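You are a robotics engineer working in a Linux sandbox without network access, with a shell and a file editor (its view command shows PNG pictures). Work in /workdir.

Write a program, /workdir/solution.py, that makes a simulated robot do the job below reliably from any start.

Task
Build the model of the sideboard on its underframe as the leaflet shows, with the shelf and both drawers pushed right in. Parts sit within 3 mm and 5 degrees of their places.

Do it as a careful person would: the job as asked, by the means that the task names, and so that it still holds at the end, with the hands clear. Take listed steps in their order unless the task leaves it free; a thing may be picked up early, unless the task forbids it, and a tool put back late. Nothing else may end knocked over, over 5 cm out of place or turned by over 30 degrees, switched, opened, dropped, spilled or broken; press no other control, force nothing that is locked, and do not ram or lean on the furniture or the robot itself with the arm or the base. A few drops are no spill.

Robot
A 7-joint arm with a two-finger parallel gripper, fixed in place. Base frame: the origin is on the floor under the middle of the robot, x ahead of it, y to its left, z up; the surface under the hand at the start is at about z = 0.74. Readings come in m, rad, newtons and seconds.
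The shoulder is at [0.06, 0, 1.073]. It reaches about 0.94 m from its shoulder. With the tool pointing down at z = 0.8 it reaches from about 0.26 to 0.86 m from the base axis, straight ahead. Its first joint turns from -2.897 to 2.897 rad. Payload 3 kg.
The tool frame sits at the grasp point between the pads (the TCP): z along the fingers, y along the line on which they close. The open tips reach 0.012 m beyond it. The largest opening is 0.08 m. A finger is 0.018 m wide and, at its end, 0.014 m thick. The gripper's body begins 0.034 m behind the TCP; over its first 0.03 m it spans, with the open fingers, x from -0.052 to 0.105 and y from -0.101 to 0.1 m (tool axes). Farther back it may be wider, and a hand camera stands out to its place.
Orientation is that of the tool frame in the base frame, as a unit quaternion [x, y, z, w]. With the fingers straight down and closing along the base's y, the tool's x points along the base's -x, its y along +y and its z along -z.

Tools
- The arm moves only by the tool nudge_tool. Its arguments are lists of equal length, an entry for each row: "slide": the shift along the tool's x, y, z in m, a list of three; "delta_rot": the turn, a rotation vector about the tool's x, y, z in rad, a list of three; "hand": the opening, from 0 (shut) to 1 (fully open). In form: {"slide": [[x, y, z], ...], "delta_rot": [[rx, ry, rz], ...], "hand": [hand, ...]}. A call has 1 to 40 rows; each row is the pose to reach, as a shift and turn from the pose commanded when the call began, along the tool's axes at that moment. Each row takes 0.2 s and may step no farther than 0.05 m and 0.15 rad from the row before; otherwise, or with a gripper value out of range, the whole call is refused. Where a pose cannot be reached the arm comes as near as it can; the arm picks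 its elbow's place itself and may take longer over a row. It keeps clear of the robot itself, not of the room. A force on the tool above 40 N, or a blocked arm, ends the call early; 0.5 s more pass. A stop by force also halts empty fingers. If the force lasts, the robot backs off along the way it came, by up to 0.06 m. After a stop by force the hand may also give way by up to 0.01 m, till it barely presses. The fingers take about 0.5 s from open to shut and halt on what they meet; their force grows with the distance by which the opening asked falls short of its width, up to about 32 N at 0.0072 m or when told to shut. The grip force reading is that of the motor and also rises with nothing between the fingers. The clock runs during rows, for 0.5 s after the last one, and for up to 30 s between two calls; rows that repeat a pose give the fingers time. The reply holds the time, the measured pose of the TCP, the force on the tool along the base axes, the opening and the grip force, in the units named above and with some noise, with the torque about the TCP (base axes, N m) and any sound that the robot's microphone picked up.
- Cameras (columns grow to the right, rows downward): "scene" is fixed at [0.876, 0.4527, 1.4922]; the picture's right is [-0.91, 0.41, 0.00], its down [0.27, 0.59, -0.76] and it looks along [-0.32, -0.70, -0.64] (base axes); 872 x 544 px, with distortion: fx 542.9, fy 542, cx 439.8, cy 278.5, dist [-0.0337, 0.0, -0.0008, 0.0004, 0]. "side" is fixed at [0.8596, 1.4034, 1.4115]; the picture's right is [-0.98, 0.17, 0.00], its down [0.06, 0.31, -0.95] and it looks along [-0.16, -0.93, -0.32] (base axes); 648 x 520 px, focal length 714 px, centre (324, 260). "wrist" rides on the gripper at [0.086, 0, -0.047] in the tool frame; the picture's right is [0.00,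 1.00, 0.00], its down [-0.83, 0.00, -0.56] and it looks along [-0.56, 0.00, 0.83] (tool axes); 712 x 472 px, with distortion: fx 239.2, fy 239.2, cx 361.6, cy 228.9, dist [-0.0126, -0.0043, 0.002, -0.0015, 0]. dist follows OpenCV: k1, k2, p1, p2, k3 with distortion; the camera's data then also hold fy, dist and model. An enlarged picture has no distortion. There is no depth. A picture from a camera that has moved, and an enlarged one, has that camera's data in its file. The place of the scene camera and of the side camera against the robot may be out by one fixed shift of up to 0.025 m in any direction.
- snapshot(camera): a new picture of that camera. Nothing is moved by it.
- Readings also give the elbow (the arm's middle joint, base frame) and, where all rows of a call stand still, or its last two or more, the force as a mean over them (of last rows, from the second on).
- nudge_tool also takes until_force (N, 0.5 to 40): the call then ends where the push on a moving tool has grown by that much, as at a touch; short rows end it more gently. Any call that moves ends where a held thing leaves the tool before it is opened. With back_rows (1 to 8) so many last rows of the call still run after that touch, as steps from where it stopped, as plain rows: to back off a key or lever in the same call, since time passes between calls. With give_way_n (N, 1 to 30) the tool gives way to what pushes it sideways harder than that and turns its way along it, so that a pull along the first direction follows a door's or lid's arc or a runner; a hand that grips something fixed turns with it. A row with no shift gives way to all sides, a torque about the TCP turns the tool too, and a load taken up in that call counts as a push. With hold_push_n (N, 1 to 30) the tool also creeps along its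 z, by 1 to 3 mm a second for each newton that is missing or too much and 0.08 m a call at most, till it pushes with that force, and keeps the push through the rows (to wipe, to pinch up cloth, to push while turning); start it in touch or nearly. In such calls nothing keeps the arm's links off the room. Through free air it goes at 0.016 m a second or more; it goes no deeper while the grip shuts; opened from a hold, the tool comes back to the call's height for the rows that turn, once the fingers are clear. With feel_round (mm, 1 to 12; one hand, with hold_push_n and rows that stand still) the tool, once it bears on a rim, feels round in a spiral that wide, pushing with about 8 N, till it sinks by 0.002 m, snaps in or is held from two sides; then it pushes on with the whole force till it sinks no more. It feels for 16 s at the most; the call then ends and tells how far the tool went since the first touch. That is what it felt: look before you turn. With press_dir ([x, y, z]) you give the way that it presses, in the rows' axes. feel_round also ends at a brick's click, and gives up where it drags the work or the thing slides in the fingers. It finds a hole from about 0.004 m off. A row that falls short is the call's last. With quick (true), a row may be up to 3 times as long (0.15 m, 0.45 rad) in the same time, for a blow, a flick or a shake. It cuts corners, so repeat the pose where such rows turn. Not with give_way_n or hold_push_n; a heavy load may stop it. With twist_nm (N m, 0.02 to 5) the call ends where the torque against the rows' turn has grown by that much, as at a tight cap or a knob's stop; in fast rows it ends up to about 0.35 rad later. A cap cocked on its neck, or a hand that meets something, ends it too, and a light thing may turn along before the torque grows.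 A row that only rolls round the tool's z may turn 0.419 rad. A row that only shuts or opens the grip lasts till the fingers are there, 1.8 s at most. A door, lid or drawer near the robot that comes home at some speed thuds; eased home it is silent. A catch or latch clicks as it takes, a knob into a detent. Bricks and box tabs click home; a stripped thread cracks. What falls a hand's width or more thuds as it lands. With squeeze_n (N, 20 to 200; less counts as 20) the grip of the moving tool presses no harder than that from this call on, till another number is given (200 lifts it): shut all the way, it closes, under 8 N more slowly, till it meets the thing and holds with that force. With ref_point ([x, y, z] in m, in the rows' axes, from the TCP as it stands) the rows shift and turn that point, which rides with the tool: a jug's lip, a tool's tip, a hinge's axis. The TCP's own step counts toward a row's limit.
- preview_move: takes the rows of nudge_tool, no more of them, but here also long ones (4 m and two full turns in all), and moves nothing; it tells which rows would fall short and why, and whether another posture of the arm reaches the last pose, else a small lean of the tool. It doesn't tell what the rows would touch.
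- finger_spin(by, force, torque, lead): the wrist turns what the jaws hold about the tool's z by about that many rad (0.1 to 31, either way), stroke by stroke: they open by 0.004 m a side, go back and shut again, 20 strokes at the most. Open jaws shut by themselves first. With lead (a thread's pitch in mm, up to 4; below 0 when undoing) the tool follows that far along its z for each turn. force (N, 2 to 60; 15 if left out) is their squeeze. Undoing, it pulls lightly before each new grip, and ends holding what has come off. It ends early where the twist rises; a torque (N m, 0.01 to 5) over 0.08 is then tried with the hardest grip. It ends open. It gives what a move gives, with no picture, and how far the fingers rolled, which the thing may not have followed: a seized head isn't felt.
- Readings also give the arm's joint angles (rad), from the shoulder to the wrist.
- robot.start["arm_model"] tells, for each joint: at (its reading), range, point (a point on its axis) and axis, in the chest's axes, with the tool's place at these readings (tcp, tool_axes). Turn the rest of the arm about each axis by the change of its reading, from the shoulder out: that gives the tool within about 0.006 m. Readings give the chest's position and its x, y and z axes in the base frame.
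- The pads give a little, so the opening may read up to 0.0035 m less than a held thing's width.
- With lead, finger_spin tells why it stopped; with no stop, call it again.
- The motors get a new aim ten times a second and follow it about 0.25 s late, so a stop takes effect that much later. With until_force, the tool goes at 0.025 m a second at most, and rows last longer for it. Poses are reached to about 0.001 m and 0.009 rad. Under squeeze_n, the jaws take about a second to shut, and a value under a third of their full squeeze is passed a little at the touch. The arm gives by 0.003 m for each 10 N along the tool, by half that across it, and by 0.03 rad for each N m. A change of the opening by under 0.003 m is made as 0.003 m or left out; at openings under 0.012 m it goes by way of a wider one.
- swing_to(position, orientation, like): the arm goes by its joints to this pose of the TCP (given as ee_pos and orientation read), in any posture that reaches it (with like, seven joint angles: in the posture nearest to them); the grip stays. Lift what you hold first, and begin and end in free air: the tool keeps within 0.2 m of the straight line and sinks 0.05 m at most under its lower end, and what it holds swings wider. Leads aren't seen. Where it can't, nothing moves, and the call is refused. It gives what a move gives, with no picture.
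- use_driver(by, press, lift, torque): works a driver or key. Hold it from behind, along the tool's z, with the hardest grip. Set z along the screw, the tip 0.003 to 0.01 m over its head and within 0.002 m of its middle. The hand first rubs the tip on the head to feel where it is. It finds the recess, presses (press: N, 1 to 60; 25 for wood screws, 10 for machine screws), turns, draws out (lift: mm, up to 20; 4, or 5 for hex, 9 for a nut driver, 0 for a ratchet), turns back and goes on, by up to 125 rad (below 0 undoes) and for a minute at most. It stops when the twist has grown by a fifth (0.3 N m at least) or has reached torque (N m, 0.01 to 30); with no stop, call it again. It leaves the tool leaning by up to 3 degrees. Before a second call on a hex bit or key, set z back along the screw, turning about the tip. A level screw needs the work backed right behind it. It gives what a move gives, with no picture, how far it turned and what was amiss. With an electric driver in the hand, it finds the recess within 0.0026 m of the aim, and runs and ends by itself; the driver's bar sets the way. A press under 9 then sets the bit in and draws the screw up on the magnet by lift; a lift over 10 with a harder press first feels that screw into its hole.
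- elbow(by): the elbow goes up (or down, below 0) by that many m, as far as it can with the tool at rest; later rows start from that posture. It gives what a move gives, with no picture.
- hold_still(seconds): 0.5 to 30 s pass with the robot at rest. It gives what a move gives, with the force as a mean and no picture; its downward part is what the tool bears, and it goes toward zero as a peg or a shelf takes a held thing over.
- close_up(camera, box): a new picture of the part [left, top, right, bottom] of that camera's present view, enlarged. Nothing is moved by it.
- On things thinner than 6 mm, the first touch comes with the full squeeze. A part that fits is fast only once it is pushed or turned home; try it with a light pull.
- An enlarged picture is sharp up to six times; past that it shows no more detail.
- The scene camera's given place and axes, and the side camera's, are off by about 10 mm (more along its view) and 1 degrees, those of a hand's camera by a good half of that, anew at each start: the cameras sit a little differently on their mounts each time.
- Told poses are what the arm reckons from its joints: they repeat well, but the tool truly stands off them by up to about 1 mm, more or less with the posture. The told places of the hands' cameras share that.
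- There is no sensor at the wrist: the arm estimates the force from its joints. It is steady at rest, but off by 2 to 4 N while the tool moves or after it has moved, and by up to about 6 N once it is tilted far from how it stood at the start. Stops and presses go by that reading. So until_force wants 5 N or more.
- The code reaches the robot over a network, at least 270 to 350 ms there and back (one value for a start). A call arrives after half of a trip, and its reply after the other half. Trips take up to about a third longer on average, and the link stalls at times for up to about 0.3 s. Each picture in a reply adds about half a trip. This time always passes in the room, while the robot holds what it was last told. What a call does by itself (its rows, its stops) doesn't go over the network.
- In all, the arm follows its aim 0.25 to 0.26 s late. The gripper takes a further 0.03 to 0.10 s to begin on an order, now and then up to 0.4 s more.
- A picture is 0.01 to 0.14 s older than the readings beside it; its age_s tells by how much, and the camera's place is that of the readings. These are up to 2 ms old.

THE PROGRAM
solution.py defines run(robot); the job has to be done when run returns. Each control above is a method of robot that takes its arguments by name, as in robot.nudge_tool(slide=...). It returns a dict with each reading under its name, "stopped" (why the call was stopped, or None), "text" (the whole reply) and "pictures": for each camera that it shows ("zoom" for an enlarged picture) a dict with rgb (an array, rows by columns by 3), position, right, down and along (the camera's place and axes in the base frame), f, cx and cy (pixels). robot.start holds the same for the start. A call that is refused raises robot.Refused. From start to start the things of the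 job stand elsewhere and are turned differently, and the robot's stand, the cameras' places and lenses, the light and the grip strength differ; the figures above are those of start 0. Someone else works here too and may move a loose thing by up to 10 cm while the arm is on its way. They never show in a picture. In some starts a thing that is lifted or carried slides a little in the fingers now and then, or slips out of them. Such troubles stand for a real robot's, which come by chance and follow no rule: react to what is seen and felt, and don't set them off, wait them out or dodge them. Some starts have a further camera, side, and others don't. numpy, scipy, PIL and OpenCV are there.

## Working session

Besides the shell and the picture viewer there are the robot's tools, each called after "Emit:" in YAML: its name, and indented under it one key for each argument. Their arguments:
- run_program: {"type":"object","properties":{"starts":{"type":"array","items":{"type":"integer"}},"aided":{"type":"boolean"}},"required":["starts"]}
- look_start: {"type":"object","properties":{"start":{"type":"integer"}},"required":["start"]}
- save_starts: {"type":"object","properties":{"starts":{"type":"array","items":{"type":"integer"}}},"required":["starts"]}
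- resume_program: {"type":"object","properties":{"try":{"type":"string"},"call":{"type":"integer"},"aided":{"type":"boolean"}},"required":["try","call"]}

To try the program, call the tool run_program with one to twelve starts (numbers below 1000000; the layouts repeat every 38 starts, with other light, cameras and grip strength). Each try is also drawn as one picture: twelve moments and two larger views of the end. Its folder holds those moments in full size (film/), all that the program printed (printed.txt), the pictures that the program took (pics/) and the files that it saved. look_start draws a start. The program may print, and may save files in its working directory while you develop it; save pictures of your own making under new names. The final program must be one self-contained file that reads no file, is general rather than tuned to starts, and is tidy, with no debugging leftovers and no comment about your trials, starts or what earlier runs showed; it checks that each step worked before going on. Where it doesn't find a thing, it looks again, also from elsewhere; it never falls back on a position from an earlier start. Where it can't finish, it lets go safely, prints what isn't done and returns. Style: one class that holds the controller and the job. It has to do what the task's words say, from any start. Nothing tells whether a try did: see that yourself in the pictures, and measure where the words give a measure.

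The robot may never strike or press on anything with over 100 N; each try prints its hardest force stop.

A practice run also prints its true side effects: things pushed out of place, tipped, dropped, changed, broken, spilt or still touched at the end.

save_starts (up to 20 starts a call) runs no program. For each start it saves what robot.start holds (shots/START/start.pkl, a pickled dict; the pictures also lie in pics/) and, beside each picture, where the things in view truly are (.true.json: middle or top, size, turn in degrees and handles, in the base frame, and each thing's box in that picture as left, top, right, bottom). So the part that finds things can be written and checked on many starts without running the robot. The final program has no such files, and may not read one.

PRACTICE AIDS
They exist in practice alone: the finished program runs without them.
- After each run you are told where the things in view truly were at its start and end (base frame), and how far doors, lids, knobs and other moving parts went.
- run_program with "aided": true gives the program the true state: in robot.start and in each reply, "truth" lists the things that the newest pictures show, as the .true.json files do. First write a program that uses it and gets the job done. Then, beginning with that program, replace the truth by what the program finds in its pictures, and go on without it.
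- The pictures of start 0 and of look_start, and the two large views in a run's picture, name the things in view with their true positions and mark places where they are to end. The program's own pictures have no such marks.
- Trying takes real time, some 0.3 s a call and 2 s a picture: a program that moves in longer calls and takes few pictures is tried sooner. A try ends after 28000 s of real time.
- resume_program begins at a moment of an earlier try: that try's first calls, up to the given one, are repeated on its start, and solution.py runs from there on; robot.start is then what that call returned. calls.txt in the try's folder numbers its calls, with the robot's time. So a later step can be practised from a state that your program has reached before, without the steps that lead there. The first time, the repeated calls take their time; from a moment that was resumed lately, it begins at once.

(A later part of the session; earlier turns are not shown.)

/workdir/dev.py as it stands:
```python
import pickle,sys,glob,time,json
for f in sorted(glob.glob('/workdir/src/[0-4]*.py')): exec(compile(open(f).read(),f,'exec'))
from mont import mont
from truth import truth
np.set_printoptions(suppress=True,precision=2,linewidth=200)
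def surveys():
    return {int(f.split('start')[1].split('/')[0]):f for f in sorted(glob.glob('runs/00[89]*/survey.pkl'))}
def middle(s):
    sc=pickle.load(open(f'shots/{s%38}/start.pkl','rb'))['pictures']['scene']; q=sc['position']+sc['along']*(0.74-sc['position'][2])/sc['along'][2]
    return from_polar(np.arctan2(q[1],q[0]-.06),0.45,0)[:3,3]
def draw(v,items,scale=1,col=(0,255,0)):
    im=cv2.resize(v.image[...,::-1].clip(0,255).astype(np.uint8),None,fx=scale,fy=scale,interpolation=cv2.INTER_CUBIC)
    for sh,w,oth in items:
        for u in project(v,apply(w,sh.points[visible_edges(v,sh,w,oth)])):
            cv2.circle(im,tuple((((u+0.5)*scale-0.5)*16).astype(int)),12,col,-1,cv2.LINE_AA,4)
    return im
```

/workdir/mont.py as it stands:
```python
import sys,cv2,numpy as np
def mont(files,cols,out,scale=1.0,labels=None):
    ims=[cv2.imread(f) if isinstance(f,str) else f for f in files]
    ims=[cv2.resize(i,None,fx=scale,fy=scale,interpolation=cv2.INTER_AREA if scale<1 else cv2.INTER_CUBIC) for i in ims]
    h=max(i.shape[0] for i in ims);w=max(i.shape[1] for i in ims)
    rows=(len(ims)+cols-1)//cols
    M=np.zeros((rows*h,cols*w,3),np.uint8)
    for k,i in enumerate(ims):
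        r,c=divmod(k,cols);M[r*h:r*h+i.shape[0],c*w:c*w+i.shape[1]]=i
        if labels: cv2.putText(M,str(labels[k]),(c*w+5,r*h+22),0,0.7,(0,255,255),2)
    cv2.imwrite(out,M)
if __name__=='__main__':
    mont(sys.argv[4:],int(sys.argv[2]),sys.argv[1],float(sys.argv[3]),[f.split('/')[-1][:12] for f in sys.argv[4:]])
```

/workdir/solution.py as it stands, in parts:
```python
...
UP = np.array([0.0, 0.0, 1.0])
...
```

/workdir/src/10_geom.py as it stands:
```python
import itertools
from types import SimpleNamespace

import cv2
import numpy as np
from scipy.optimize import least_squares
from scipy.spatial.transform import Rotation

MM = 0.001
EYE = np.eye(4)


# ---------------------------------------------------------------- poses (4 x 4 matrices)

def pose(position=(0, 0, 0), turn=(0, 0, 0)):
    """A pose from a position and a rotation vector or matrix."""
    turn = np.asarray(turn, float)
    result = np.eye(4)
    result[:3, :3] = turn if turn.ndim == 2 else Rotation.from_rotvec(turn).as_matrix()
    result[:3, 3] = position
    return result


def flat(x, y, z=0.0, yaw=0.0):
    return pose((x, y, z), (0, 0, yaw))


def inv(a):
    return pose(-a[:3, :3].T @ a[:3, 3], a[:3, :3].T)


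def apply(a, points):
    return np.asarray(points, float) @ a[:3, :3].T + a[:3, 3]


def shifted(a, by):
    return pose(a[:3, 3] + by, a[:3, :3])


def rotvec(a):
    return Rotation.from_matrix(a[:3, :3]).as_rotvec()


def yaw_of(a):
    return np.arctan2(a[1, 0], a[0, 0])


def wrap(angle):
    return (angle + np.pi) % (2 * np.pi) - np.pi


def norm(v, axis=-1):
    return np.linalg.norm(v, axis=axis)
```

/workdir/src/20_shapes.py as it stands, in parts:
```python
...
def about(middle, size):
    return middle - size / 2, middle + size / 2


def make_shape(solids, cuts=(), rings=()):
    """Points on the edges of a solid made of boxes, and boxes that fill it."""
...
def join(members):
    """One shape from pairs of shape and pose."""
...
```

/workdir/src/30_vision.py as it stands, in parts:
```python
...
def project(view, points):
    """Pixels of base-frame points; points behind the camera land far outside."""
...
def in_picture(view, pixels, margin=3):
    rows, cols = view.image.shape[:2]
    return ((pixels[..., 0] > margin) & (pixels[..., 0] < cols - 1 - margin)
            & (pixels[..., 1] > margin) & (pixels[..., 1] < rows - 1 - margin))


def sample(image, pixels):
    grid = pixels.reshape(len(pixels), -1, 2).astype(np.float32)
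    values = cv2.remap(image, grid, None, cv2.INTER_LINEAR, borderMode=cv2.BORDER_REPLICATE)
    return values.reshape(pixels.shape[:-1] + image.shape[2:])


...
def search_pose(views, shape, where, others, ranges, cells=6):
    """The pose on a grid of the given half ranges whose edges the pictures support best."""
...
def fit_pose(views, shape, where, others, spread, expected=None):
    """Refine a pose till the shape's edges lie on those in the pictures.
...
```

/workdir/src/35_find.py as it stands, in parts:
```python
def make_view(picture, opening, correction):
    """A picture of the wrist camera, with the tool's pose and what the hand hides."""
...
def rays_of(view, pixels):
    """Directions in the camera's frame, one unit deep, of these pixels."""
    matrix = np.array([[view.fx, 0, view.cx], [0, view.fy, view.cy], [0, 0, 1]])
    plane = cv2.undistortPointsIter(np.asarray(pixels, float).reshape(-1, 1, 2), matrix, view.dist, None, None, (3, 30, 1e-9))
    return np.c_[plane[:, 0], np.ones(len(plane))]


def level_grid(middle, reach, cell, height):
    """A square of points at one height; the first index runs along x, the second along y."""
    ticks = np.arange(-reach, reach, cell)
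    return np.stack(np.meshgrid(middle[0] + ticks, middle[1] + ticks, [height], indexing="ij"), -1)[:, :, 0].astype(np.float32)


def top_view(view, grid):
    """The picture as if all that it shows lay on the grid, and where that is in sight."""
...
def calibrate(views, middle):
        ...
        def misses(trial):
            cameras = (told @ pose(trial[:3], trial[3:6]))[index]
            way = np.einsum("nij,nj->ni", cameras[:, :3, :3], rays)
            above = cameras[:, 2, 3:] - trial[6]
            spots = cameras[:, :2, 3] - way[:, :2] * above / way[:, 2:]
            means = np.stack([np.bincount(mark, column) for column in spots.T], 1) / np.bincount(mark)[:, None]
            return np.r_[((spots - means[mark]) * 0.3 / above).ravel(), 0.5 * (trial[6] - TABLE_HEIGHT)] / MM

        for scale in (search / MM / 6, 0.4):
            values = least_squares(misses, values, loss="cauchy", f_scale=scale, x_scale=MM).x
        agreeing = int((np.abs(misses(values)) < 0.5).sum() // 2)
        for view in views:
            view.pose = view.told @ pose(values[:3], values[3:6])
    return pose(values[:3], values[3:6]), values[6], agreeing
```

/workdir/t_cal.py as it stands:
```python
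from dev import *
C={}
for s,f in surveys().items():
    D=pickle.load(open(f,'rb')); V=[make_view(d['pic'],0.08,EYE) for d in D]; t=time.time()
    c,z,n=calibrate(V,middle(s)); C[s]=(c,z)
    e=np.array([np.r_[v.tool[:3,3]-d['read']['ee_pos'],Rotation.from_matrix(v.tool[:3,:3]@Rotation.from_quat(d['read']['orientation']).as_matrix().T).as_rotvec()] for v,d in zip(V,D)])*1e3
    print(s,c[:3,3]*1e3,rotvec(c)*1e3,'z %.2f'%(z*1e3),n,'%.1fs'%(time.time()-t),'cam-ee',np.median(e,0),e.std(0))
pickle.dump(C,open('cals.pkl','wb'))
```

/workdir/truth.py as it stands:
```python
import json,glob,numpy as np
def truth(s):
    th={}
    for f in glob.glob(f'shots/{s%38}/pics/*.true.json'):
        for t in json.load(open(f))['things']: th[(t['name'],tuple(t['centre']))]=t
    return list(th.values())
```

View /workdir/v/a.png

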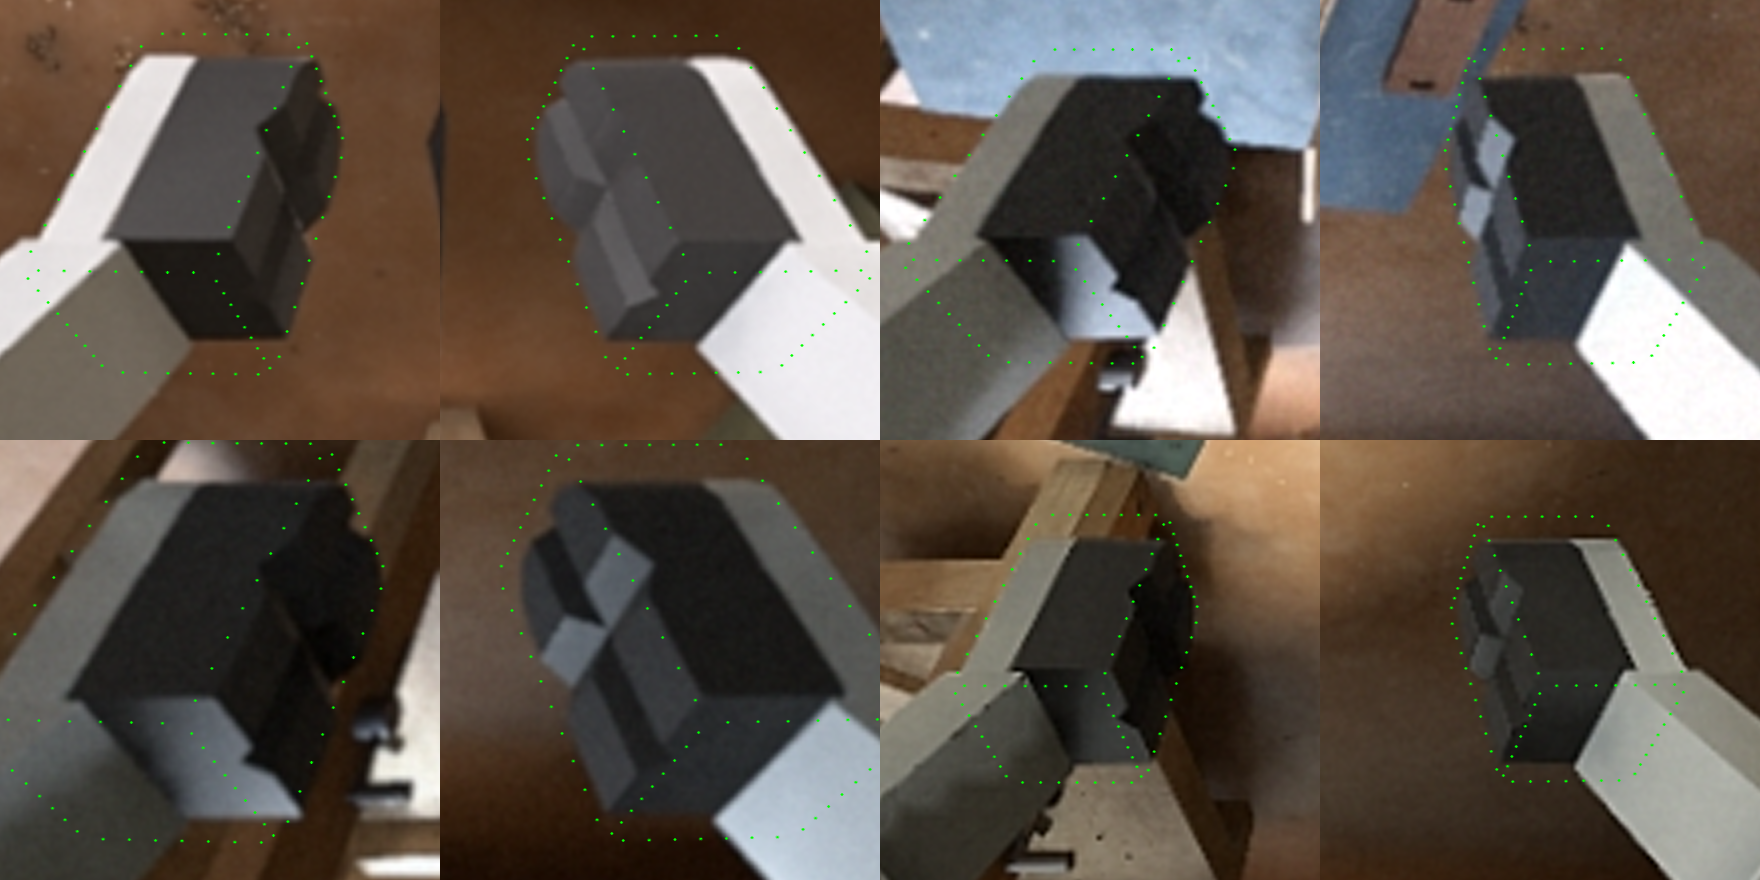

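```bash
cd /workdir; python3 - <<'E'
s=open('src/35_find.py').read()
s=s.replace("return np.r_[((spots - means[mark]) * 0.3 / above).ravel(), 0.5 * (trial[6] - TABLE_HEIGHT)] / MM","return np.r_[((spots - means[mark]) * 0.3 / above).ravel(), np.full(60, trial[6] - TABLE_HEIGHT)] / MM")
s=s.replace("agreeing = int((np.abs(misses(values)) < 0.5).sum() // 2)","agreeing = int((np.abs(misses(values)[:2 * len(mark)]) < 0.5).sum() // 2)")
open('src/35_find.py','w').write(s)
E
python3 t_cal.py | cut -c1-75
cat > q.py <<'E'
from dev import *
C=pickle.load(open('cals.pkl','rb')); S=surveys(); ims=[]
for s in (33,1,29,0):
    V=[make_view(d['pic'],0.08,C[s][0]) for d in pickle.load(open(S[s],'rb'))]
    u=[t for t in truth(s) if 'underframe' in t['name']][0]; c=np.array(u['centre'])
    sift=cv2.SIFT_create(3000); F=[sift.detectAndCompute(v.image.mean(2).astype(np.uint8),None) for v in V]; P=[]
    for a,b in itertools.combinations(range(8),2):
        for m,n in cv2.BFMatcher().knnMatch(F[a][1],F[b][1],k=2):
            if m.distance<0.75*n.distance:
                da=V[a].pose[:3,:3]@rays_of(V[a],[F[a][0][m.queryIdx].pt])[0]; db=V[b].pose[:3,:3]@rays_of(V[b],[F[b][0][m.trainIdx].pt])[0]
                t=np.linalg.lstsq(np.c_[da,-db],V[b].pose[:3,3]-V[a].pose[:3,3],rcond=None)[0]; p=V[a].pose[:3,3]+t[0]*da; q=V[b].pose[:3,3]+t[1]*db
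                if norm(p-q)<0.001 and 0.77<p[2]<1.05 and norm(p[:2]-c[:2])<0.4 and t.min()>0.1: P.append(p)
    P=np.array(P); rng=np.random.default_rng(0); best=None
    for _ in range(2000):
        a,b,d=P[rng.choice(len(P),3,False)]; n=np.cross(b-a,d-a); n/=norm(n)+1e-12; i=abs((P-a)@n)<0.001
        if abs(n[2])<0.9 and (best is None or i.sum()>best.sum()): best=i
    Q=P[best]; m=Q.mean(0); n=np.linalg.svd(Q-m)[2][2]; n*=np.sign(n[2]); x=np.cross(UP,n); x/=norm(x); up=np.cross(n,x); o=m-up*(m[2]-0.74)/up[2]; o=o+x*((c-o)@x)
    print(s,len(Q),'slope deg',np.degrees(np.arccos(n[2])),'dist from uf',norm((o-c)[:2]),'yaw',np.degrees(np.arctan2(x[1],x[0])))
    X,Y=np.meshgrid(np.arange(-.3,.3,.001),np.arange(.42,-.03,-.001)); G=(o+X[...,None]*x+Y[...,None]*up).astype(np.float32)
    T=[top_view(v,G) for v in V]; A=np.ma.median(np.ma.array([t[0] for t in T],mask=~np.array([t[1] for t in T])[...,None].repeat(3,-1)),0).filled(0)
    im=A[...,::-1].astype(np.uint8).copy()
    for k in range(0,600,50): cv2.line(im,(k,440),(k,450),(0,255,0))
    for k in range(20,450,50): cv2.line(im,(0,k),(10,k),(0,255,0))
    ims.append(im)
mont(ims,2,'v/a.png',1.3)
E
python3 q.py
```

```text
0 [-3.37 -0.92  3.04] [-4.73  0.42  2.16] z 740.02 422 2.7s cam-ee [ 0.47  
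13 [-7.36 -0.9  -2.74] [-5.57 -1.37 -0.35] z 740.05 632 2.7s cam-ee [ 0.4  
2 [  0.62  -1.25 -13.39] [-1.43 10.66 -2.37] z 740.01 493 3.1s cam-ee [-0.6
33 [ 5.51 -5.14  5.73] [ 1.09  8.36 10.74] z 740.02 434 3.2s cam-ee [ 0.34 
1 [-4.96 -1.78  7.29] [-6.31 -0.98 -2.09] z 739.99 690 3.3s cam-ee [ 0.71  
15 [-2.09  1.87 -6.42] [-3.43 -1.89 -6.43] z 740.00 397 3.1s cam-ee [ 0.54 
19 [ 4.3  -0.17  4.44] [ 2.75 10.8   6.21] z 740.02 202 3.0s cam-ee [ 0.62 
21 [ 1.14 -2.17 -9.29] [0.84 8.72 1.12] z 740.00 142 2.9s cam-ee [-0.13  0.
24 [ 2.86 -2.28  1.04] [17.04  4.13  4.55] z 740.01 246 3.0s cam-ee [-0.66 
29 [12.33 -1.35  0.55] [ 9.59 -1.13  5.96] z 740.01 450 3.3s cam-ee [ 0.43 
31 [-3.71 -2.83 -1.96] [-13.48  -5.4   -3.02] z 740.00 356 3.0s cam-ee [-0.
35 [-1.28  4.13 19.18] [ 6.81  3.55 -5.43] z 740.01 297 3.0s cam-ee [-0.22 
6 [ 6.74 -0.86  3.5 ] [-1.31  6.93  3.83] z 740.00 584 3.1s cam-ee [-0.49 -
9 [ 3.13  0.53 18.42] [-4.38 16.76  5.74] z 740.00 403 3.1s cam-ee [-0.2   
33 509 slope deg 48.591692599266864 dist from uf 0.14688407027889258 yaw -88.4777590187838
1 308 slope deg 21.63220791392017 dist from uf 0.048659083596942564 yaw -96.20898212228738
29 490 slope deg 43.37078701634199 dist from uf 0.15309579071140345 yaw -88.0923897693407
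0 523 slope deg 43.32675913318376 dist from uf 0.09950181729925217 yaw -139.24633239122596
```

View /workdir/v/a.png

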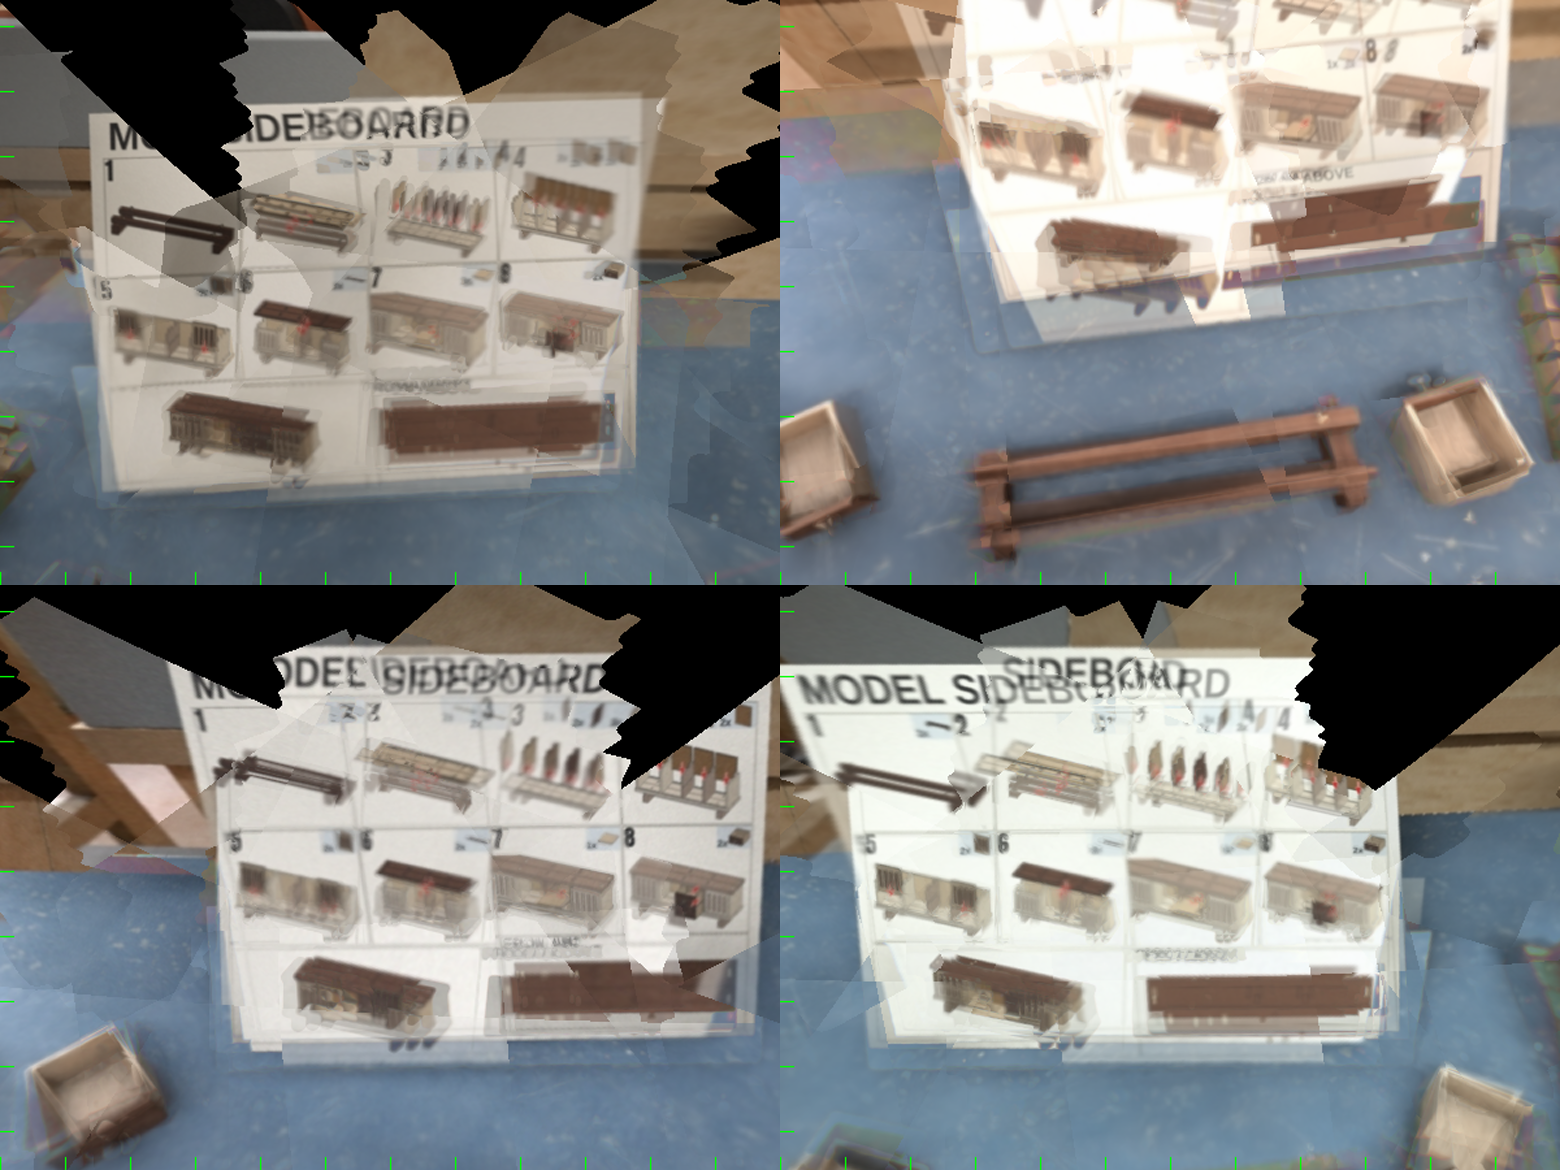

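```bash
cd /workdir; cat > q.py <<'E'
from dev import *
from scipy.optimize import minimize
C=pickle.load(open('cals.pkl','rb')); S=surveys(); ims=[]
for s,y0 in ((33,-88.5),(1,-90),(29,-88),(0,-139)):
    V=[make_view(d['pic'],0.08,C[s][0]) for d in pickle.load(open(S[s],'rb'))]
    u=[t for t in truth(s) if 'underframe' in t['name']][0]; c=np.array(u['centre'])
    def grid(p,X,Y):
        w=flat(c[0],c[1],0.74,p[1])@pose((0,p[0],0),(p[2],0,0)); return apply(w,np.stack([X,Y,0*X],-1)).astype(np.float32)
    X,Y=np.meshgrid(np.arange(-.13,.13,.004),np.arange(.03,.22,.004))
    def cost(p,sig=1.5):
        G=grid(p,X,Y); A=[]
        for v in V:
            px=project(v,G); ok=in_picture(v,px)&(px[...,1]<310)
            if ok.mean()>0.25:
                g=np.log(sample(v.image,px).mean(-1)+10); g=cv2.GaussianBlur(g,(0,0),sig)-cv2.GaussianBlur(g,(0,0),6); A.append((g,ok))
        r=[(a[m&n]@b[m&n])/(norm(a[m&n])*norm(b[m&n])) for (a,m),(b,n) in itertools.combinations(A,2) if (m&n).sum()>400]
        return -np.mean(r) if len(r)>1 else 0
    b=min(([d,np.radians(y0+dy),np.radians(sl)] for d in np.arange(.12,.3,.015) for dy in(-4,0,4) for sl in (50,57,64,71)),key=cost)
    r=minimize(cost,b,args=(0.6,),method='Nelder-Mead'); p=r.x; print(s,r.fun,p[0],np.degrees(p[1:]))
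    X,Y=np.meshgrid(np.arange(-.3,.3,.001),np.arange(.42,-.03,-.001)); G=grid(p,X,Y)
    T=[top_view(v,G) for v in V]; A=np.ma.median(np.ma.array([t[0] for t in T],mask=~np.array([t[1] for t in T])[...,None].repeat(3,-1)),0).filled(0)
    im=A[...,::-1].astype(np.uint8).copy()
    for k in range(0,600,50): cv2.line(im,(k,440),(k,450),(0,255,0))
    for k in range(20,450,50): cv2.line(im,(0,k),(10,k),(0,255,0))
    ims.append(im)
mont(ims,2,'v/a.png',1.0)
E
python3 q.py
```

```text
33 -0.98582923412323 0.1922815517518846 [-85.31  59.99]
1 -0.9775750637054443 0.16837233290470469 [-88.87  59.96]
29 -0.9922583699226379 0.22397368569865683 [-87.71  60.46]
0 -0.9939613938331604 0.16659118630320352 [-138.99   60.  ]
```

View /workdir/v/a.png

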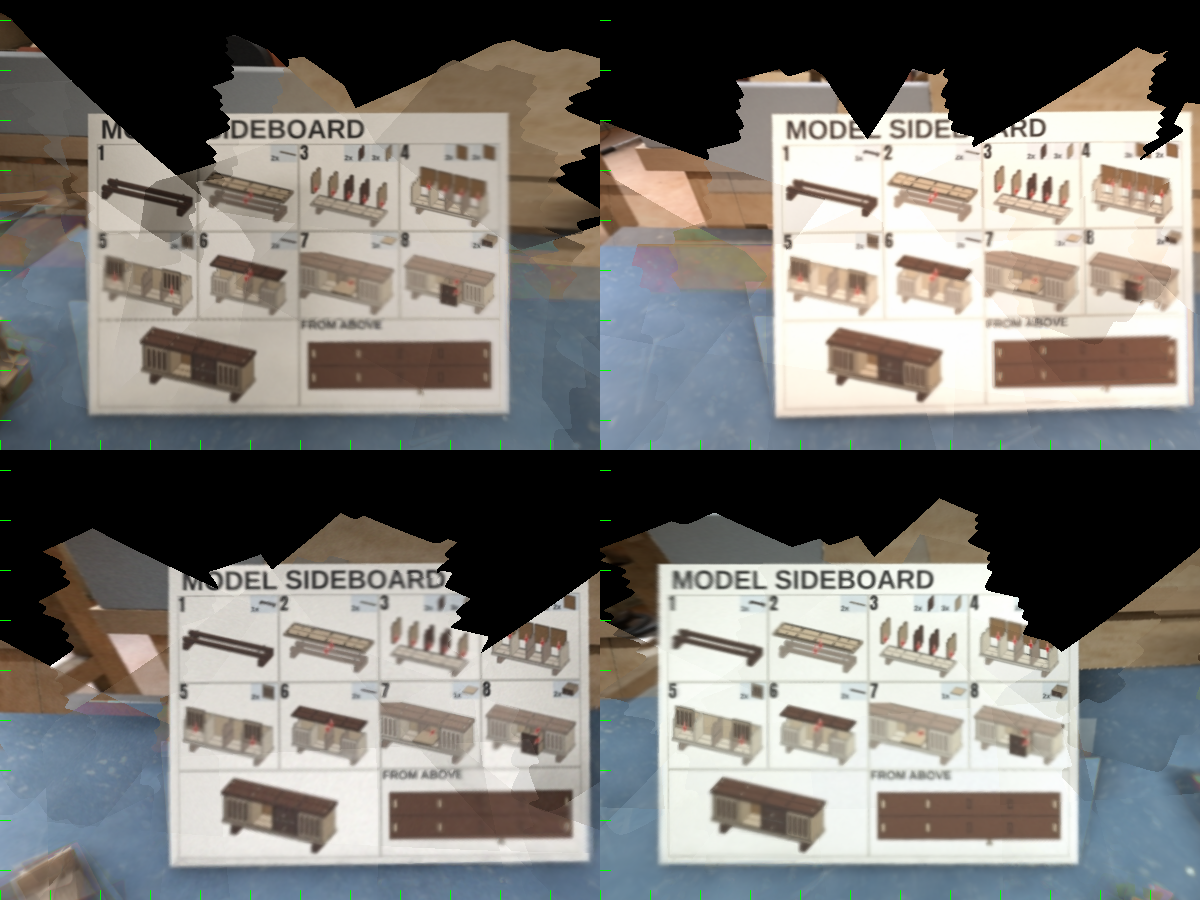

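```bash
cd /workdir; cat > src/25_kit.py <<'E'
# ---------------------------------------------------------------- the kit (mm)
# The model's x runs along it, its y to the back. Plates have their thickness along their own x.

STATIONS = (-163, -78, 0, 78, 163)
BAYS = [(a + b) / 2 for a, b in zip(STATIONS, STATIONS[1:])]
RACK_SLOTS = [-87.5 + 35 * k for k in range(6)]
MORTISES = [box(about(x, 7.7), 16.7, (0, 11)) for x in STATIONS]
UPRIGHT = [box(7, 89.5, (10.5, 96.5))] + [box(7, about(y, 16), (0, 107)) for y in (-22.5, 22.5)]


def rack_shape(slot):
    return make_shape([box(200, 100, (0, 30))], [box(about(x, slot), 100, (8, 30)) for x in RACK_SLOTS])


SHAPES = {
    "underframe": make_shape([box(300, about(y, 14), (24, 36)) for y in (-22.5, 22.5)]
                             + [box(about(x, 18), 84, (0, 24)) for x in (-135, 135)],
                             rings=[(x, y, 44, 1.8) for x in (-120, 120) for y in (-22.5, 22.5)]),
    "bottom board": make_shape([box(342, 44.6, (0, 11))], MORTISES + [box(319, (13.3, 19.0), (5, 11))],
                               [(x, 0, 11, 3.35) for x in (-120, 120)]),
    "top board": make_shape([box(348, 44.6, (0, 11))], MORTISES),
    "upright": make_shape(UPRIGHT),
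    "grooved upright": make_shape(UPRIGHT, [box((-3.5, -1.1), 89.5, (50.5, 56.5))]),
    "wide panel": make_shape([box(5, 76.6, (0, 94))]),
    "narrow panel": make_shape([box(5, 69.5, (0, 94))]),
    "door": make_shape([box(5, 77, (0, 94))]),
    "shelf": make_shape([box(5, 74.4, (0, 80.5))]),
    "drawer": make_shape([box(69.8, 80, (0, 38.7))], [box(61.8, (-35, 36), (3, 38.7))]),
    "upright rack": rack_shape(8.4),
    "panel rack": rack_shape(6.4),
    "leaflet": join([(make_shape([box(420, (6, 306), (-2, 0))]), pose(turn=(np.pi / 3, 0, 0)))]),
}
RACK_CONTENTS = {
    "upright rack": ["grooved upright"] * 2 + ["upright"] * 3 + ["shelf"],
    "panel rack": ["door", "door", "wide panel", "narrow panel", "narrow panel", "wide panel"],
}


def in_slot(index):
    """Where a plate stands in a rack."""
    return flat(RACK_SLOTS[index] * MM, 0, 8 * MM)


E
cat >> src/35_find.py <<'E'
def level_edges(views, grid):
    """The edges that the views agree on at the grid's height, as complex numbers of twice their angle."""
    total, count = np.zeros(grid.shape[:2], np.complex64), np.full(grid.shape[:2], 0.6, np.float32)
    for view in views:
        image, seen = top_view(view, grid)
        along_x, along_y = cv2.Sobel(image, -1, 0, 1) / 4, cv2.Sobel(image, -1, 1, 0) / 4
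        edges = ((along_x + 1j * along_y) ** 2).sum(-1)
        faint = (2 * EDGE_CONTRAST * (cv2.blur(image.mean(-1), (5, 5)) + 25)) ** 2
        weight = seen / (1 + (norm(grid - view.pose[:3, 3]) / 0.6) ** 4)
        total += weight * edges / (np.abs(edges) + faint)
        count += weight
    return gaussian_filter(total / count, 0.8)


def likely_poses(views, shape, base, levels, middle, reach, turn=2 * np.pi, count=6):
    """Poses that differ from base by a shift and a turn on the table and suit the edges at these levels."""
    cell = 2 * MM
    points, along = apply(base, shape.points) - [*base[:2, 3], 0], shape.along @ base[:3, :3].T
    radius = norm(points[:, :2]).max()
    layers = []
    for level in levels:
        grid = level_grid(middle, (fft.next_fast_len(int(2 * (reach + radius) / cell)) - 0.5) * cell / 2, cell, level)
        chosen = (np.abs(points[:, 2] - level) < 4 * MM) & (np.abs(along[:, 2]) < 0.9)
        layers.append((fft.fft2(level_edges(views, grid)), points[chosen, 0] + 1j * points[chosen, 1],
                       -np.exp(2j * np.arctan2(along[chosen, 1], along[chosen, 0]))))
    best, best_yaw = np.full(grid.shape[:2], -np.inf), np.zeros(grid.shape[:2])
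    for yaw in np.arange(0, turn, 2.5 * cell / radius):
        spectrum = 0
        for edges, spots, angles in layers:
            pattern = np.zeros(edges.shape, np.complex64)
            cells = spots * np.exp(1j * yaw) / cell
            np.add.at(pattern, (np.rint(cells.real).astype(int), np.rint(cells.imag).astype(int)), angles * np.exp(2j * yaw))
            spectrum = spectrum + edges * fft.fft2(pattern).conj()
        score = fft.ifft2(spectrum).real
        best_yaw[score > best] = yaw
        best = np.maximum(best, score)
    best[norm(grid[..., :2] - middle[:2]) > reach] = -np.inf
    poses = []
    for _ in range(count):
        peak = np.unravel_index(best.argmax(), best.shape)
        poses.append(flat(*grid[peak][:2], 0, best_yaw[peak]) @ shifted(base, [*-base[:2, 3], 0]))
        best[norm(grid[..., :2] - grid[peak][:2]) < 0.012] = -np.inf
    return poses


E
sed -i 's/^from scipy.optimize import least_squares/from scipy import fft\nfrom scipy.ndimage import gaussian_filter\nfrom scipy.optimize import least_squares/' src/10_geom.py
cat > t_find.py <<'E'
from dev import *
C=pickle.load(open('cals.pkl','rb')); S=surveys()
LEV={'bottom board':[11],'top board':[11],'underframe':[36,24],'drawer':[38.7],'upright rack':[30,104.5,115],'panel rack':[30,102],'leaflet':[5,265]}
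for s in map(int,sys.argv[1:]):
    V=[make_view(d['pic'],0.08,C[s][0]) for d in pickle.load(open(S[s],'rb'))]; m=middle(s); items=[]; print('start',s)
    for k,lv in LEV.items():
        sh=SHAPES[k]; t=time.time()
        if k in RACK_CONTENTS: sh=join([(sh,EYE)]+[(SHAPES[n],in_slot(i)) for i,n in enumerate(RACK_CONTENTS[k])])
        P=likely_poses(V,sh,flat(0,0,0.74),0.74+np.array(lv)*MM,m,0.6 if k not in('leaflet',) else 0.8,np.pi if k in('top board','underframe','drawer','bottom board','panel rack') else 2*np.pi); t1=time.time()-t; R=[]
        for p in P:
            p=search_pose(V,sh,p,[],(4e-3,4e-3,0,0,0,.03) if k!='leaflet' else (.04,5e-3,0,0,0,.03),4)
            R.append(fit_pose(V,sh,p,[],np.array([5e-3,5e-3,3e-4,2e-3,2e-3,.1])))
        print(' ',k,'%.1f %.1f'%(t1,time.time()-t-t1),' | '.join('%.0f %.0f %.0f s%.2f'%(*r.pose[:2,3]*1e3,np.degrees(yaw_of(r.pose)),r.support) for r in R))
E
python3 t_find.py 0 33 21
```

```text
start 0
  bottom board 2.2 0.8 548 -22 44 s0.87 | 230 -358 48 s0.64 | 548 -22 44 s0.87 | 548 -22 44 s0.87 | 484 18 43 s0.66 | 189 -275 48 s0.64
  top board 2.0 0.5 548 -22 44 s0.82 | 189 -275 48 s0.93 | 230 -358 48 s0.78 | 484 18 43 s0.93 | 230 -358 48 s0.79 | 548 -22 44 s0.82
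  underframe 3.0 1.0 464 -270 49 s0.88 | 476 -257 49 s0.69 | 453 -284 49 s0.65 | 485 -247 49 s0.64 | 446 -291 49 s0.59 | 496 -234 49 s0.60
  drawer 0.9 0.4 351 -480 17 s0.86 | 654 -149 24 s0.85 | 347 -468 17 s0.54 | 360 -478 16 s0.48 | 351 -480 17 s0.86 | 654 -149 24 s0.84
  upright rack 4.2 1.6 850 -83 -24 s0.83 | 818 -69 156 s0.73 | 786 -54 156 s0.62 | 881 -97 -24 s0.71 | 754 -40 156 s0.52 | 336 -288 -39 s0.24
  panel rack 2.4 0.9 275 -627 113 s0.74 | 262 -595 113 s0.58 | 289 -659 113 s0.66 | 248 -563 113 s0.52 | 303 -691 113 s0.63 | 234 -530 113 s0.47
  leaflet 14.5 0.4 598 -376 -139 s0.99 | 598 -376 -139 s0.98 | 598 -376 -139 s0.99 | 598 -376 -139 s0.99 | 598 -376 -139 s0.98 | 598 -376 -139 s0.99
start 33
  bottom board 1.9 0.8 374 53 93 s0.89 | 374 53 93 s0.89 | 366 -330 89 s0.65 | 374 53 93 s0.89 | 376 11 93 s0.60 | 373 67 93 s0.60
  top board 1.9 0.4 374 53 93 s0.82 | 366 -330 89 s0.83 | 281 -328 95 s0.93 | 283 72 92 s0.93 | 374 52 93 s0.76 | 369 131 93 s0.62
  underframe 3.0 0.7 479 -162 85 s0.86 | 481 -144 85 s0.64 | 477 -180 85 s0.65 | 482 -131 85 s0.60 | 477 -189 85 s0.62 | 483 -121 85 s0.56
  drawer 0.9 0.4 527 59 68 s0.85 | 537 -420 109 s0.85 | 527 59 69 s0.76 | 537 -415 19 s0.51 | 527 59 68 s0.85 | 529 53 160 s0.48
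  upright rack 4.2 1.7 617 210 -11 s0.82 | 583 217 169 s0.74 | 652 203 -11 s0.66 | 548 224 169 s0.63 | 686 196 -11 s0.56 | 514 231 169 s0.52
  panel rack 2.4 1.3 578 -552 173 s0.77 | 543 -548 173 s0.63 | 617 210 169 s0.64 | 579 -546 172 s0.64 | 619 217 169 s0.57 | 578 -552 173 s0.77
  leaflet 14.0 0.3 671 -144 -85 s0.96 | 671 -144 -85 s0.96 | 671 -144 -85 s0.95 | 671 -144 -85 s0.95 | 671 -144 -85 s0.95 | 671 -144 -85 s0.95
start 21
  bottom board 1.9 0.8 135 512 136 s0.90 | 442 213 133 s0.64 | 359 157 135 s0.64 | 135 512 136 s0.89 | 135 512 136 s0.89 | 87 451 134 s0.66
  top board 2.0 0.5 442 213 133 s0.83 | 135 512 136 s0.87 | 360 157 135 s0.92 | 87 451 134 s0.92 | 135 512 136 s0.87 | 191 458 136 s0.64
  underframe 2.9 1.7 357 480 151 s0.88 | 373 472 151 s0.66 | 342 489 151 s0.68 | 386 465 151 s0.60 | 331 495 151 s0.63 | 351 468 151 s0.47
  drawer 0.8 0.5 365 713 142 s0.90 | 558 357 46 s0.88 | 555 354 46 s0.59 | 555 361 46 s0.67 | 362 709 51 s0.54 | 365 713 142 s0.90
  upright rack 4.1 1.6 222 794 42 s0.82 | 685 193 67 s0.57 | 196 770 -138 s0.70 | 691 190 68 s0.67 | 695 227 67 s0.53 | 667 163 -113 s0.52
  panel rack 2.2 1.3 690 191 67 s0.89 | 690 191 67 s0.88 | 704 223 67 s0.76 | 677 158 67 s0.72 | 691 190 67 s0.79 | 704 223 67 s0.76
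  leaflet 14.8 1.2 399 147 -46 s0.45 | 384 162 -45 s0.44 | 364 182 -45 s0.44 | 394 151 -46 s0.45 | 344 202 -45 s0.43 | 434 112 -46 s0.41
```

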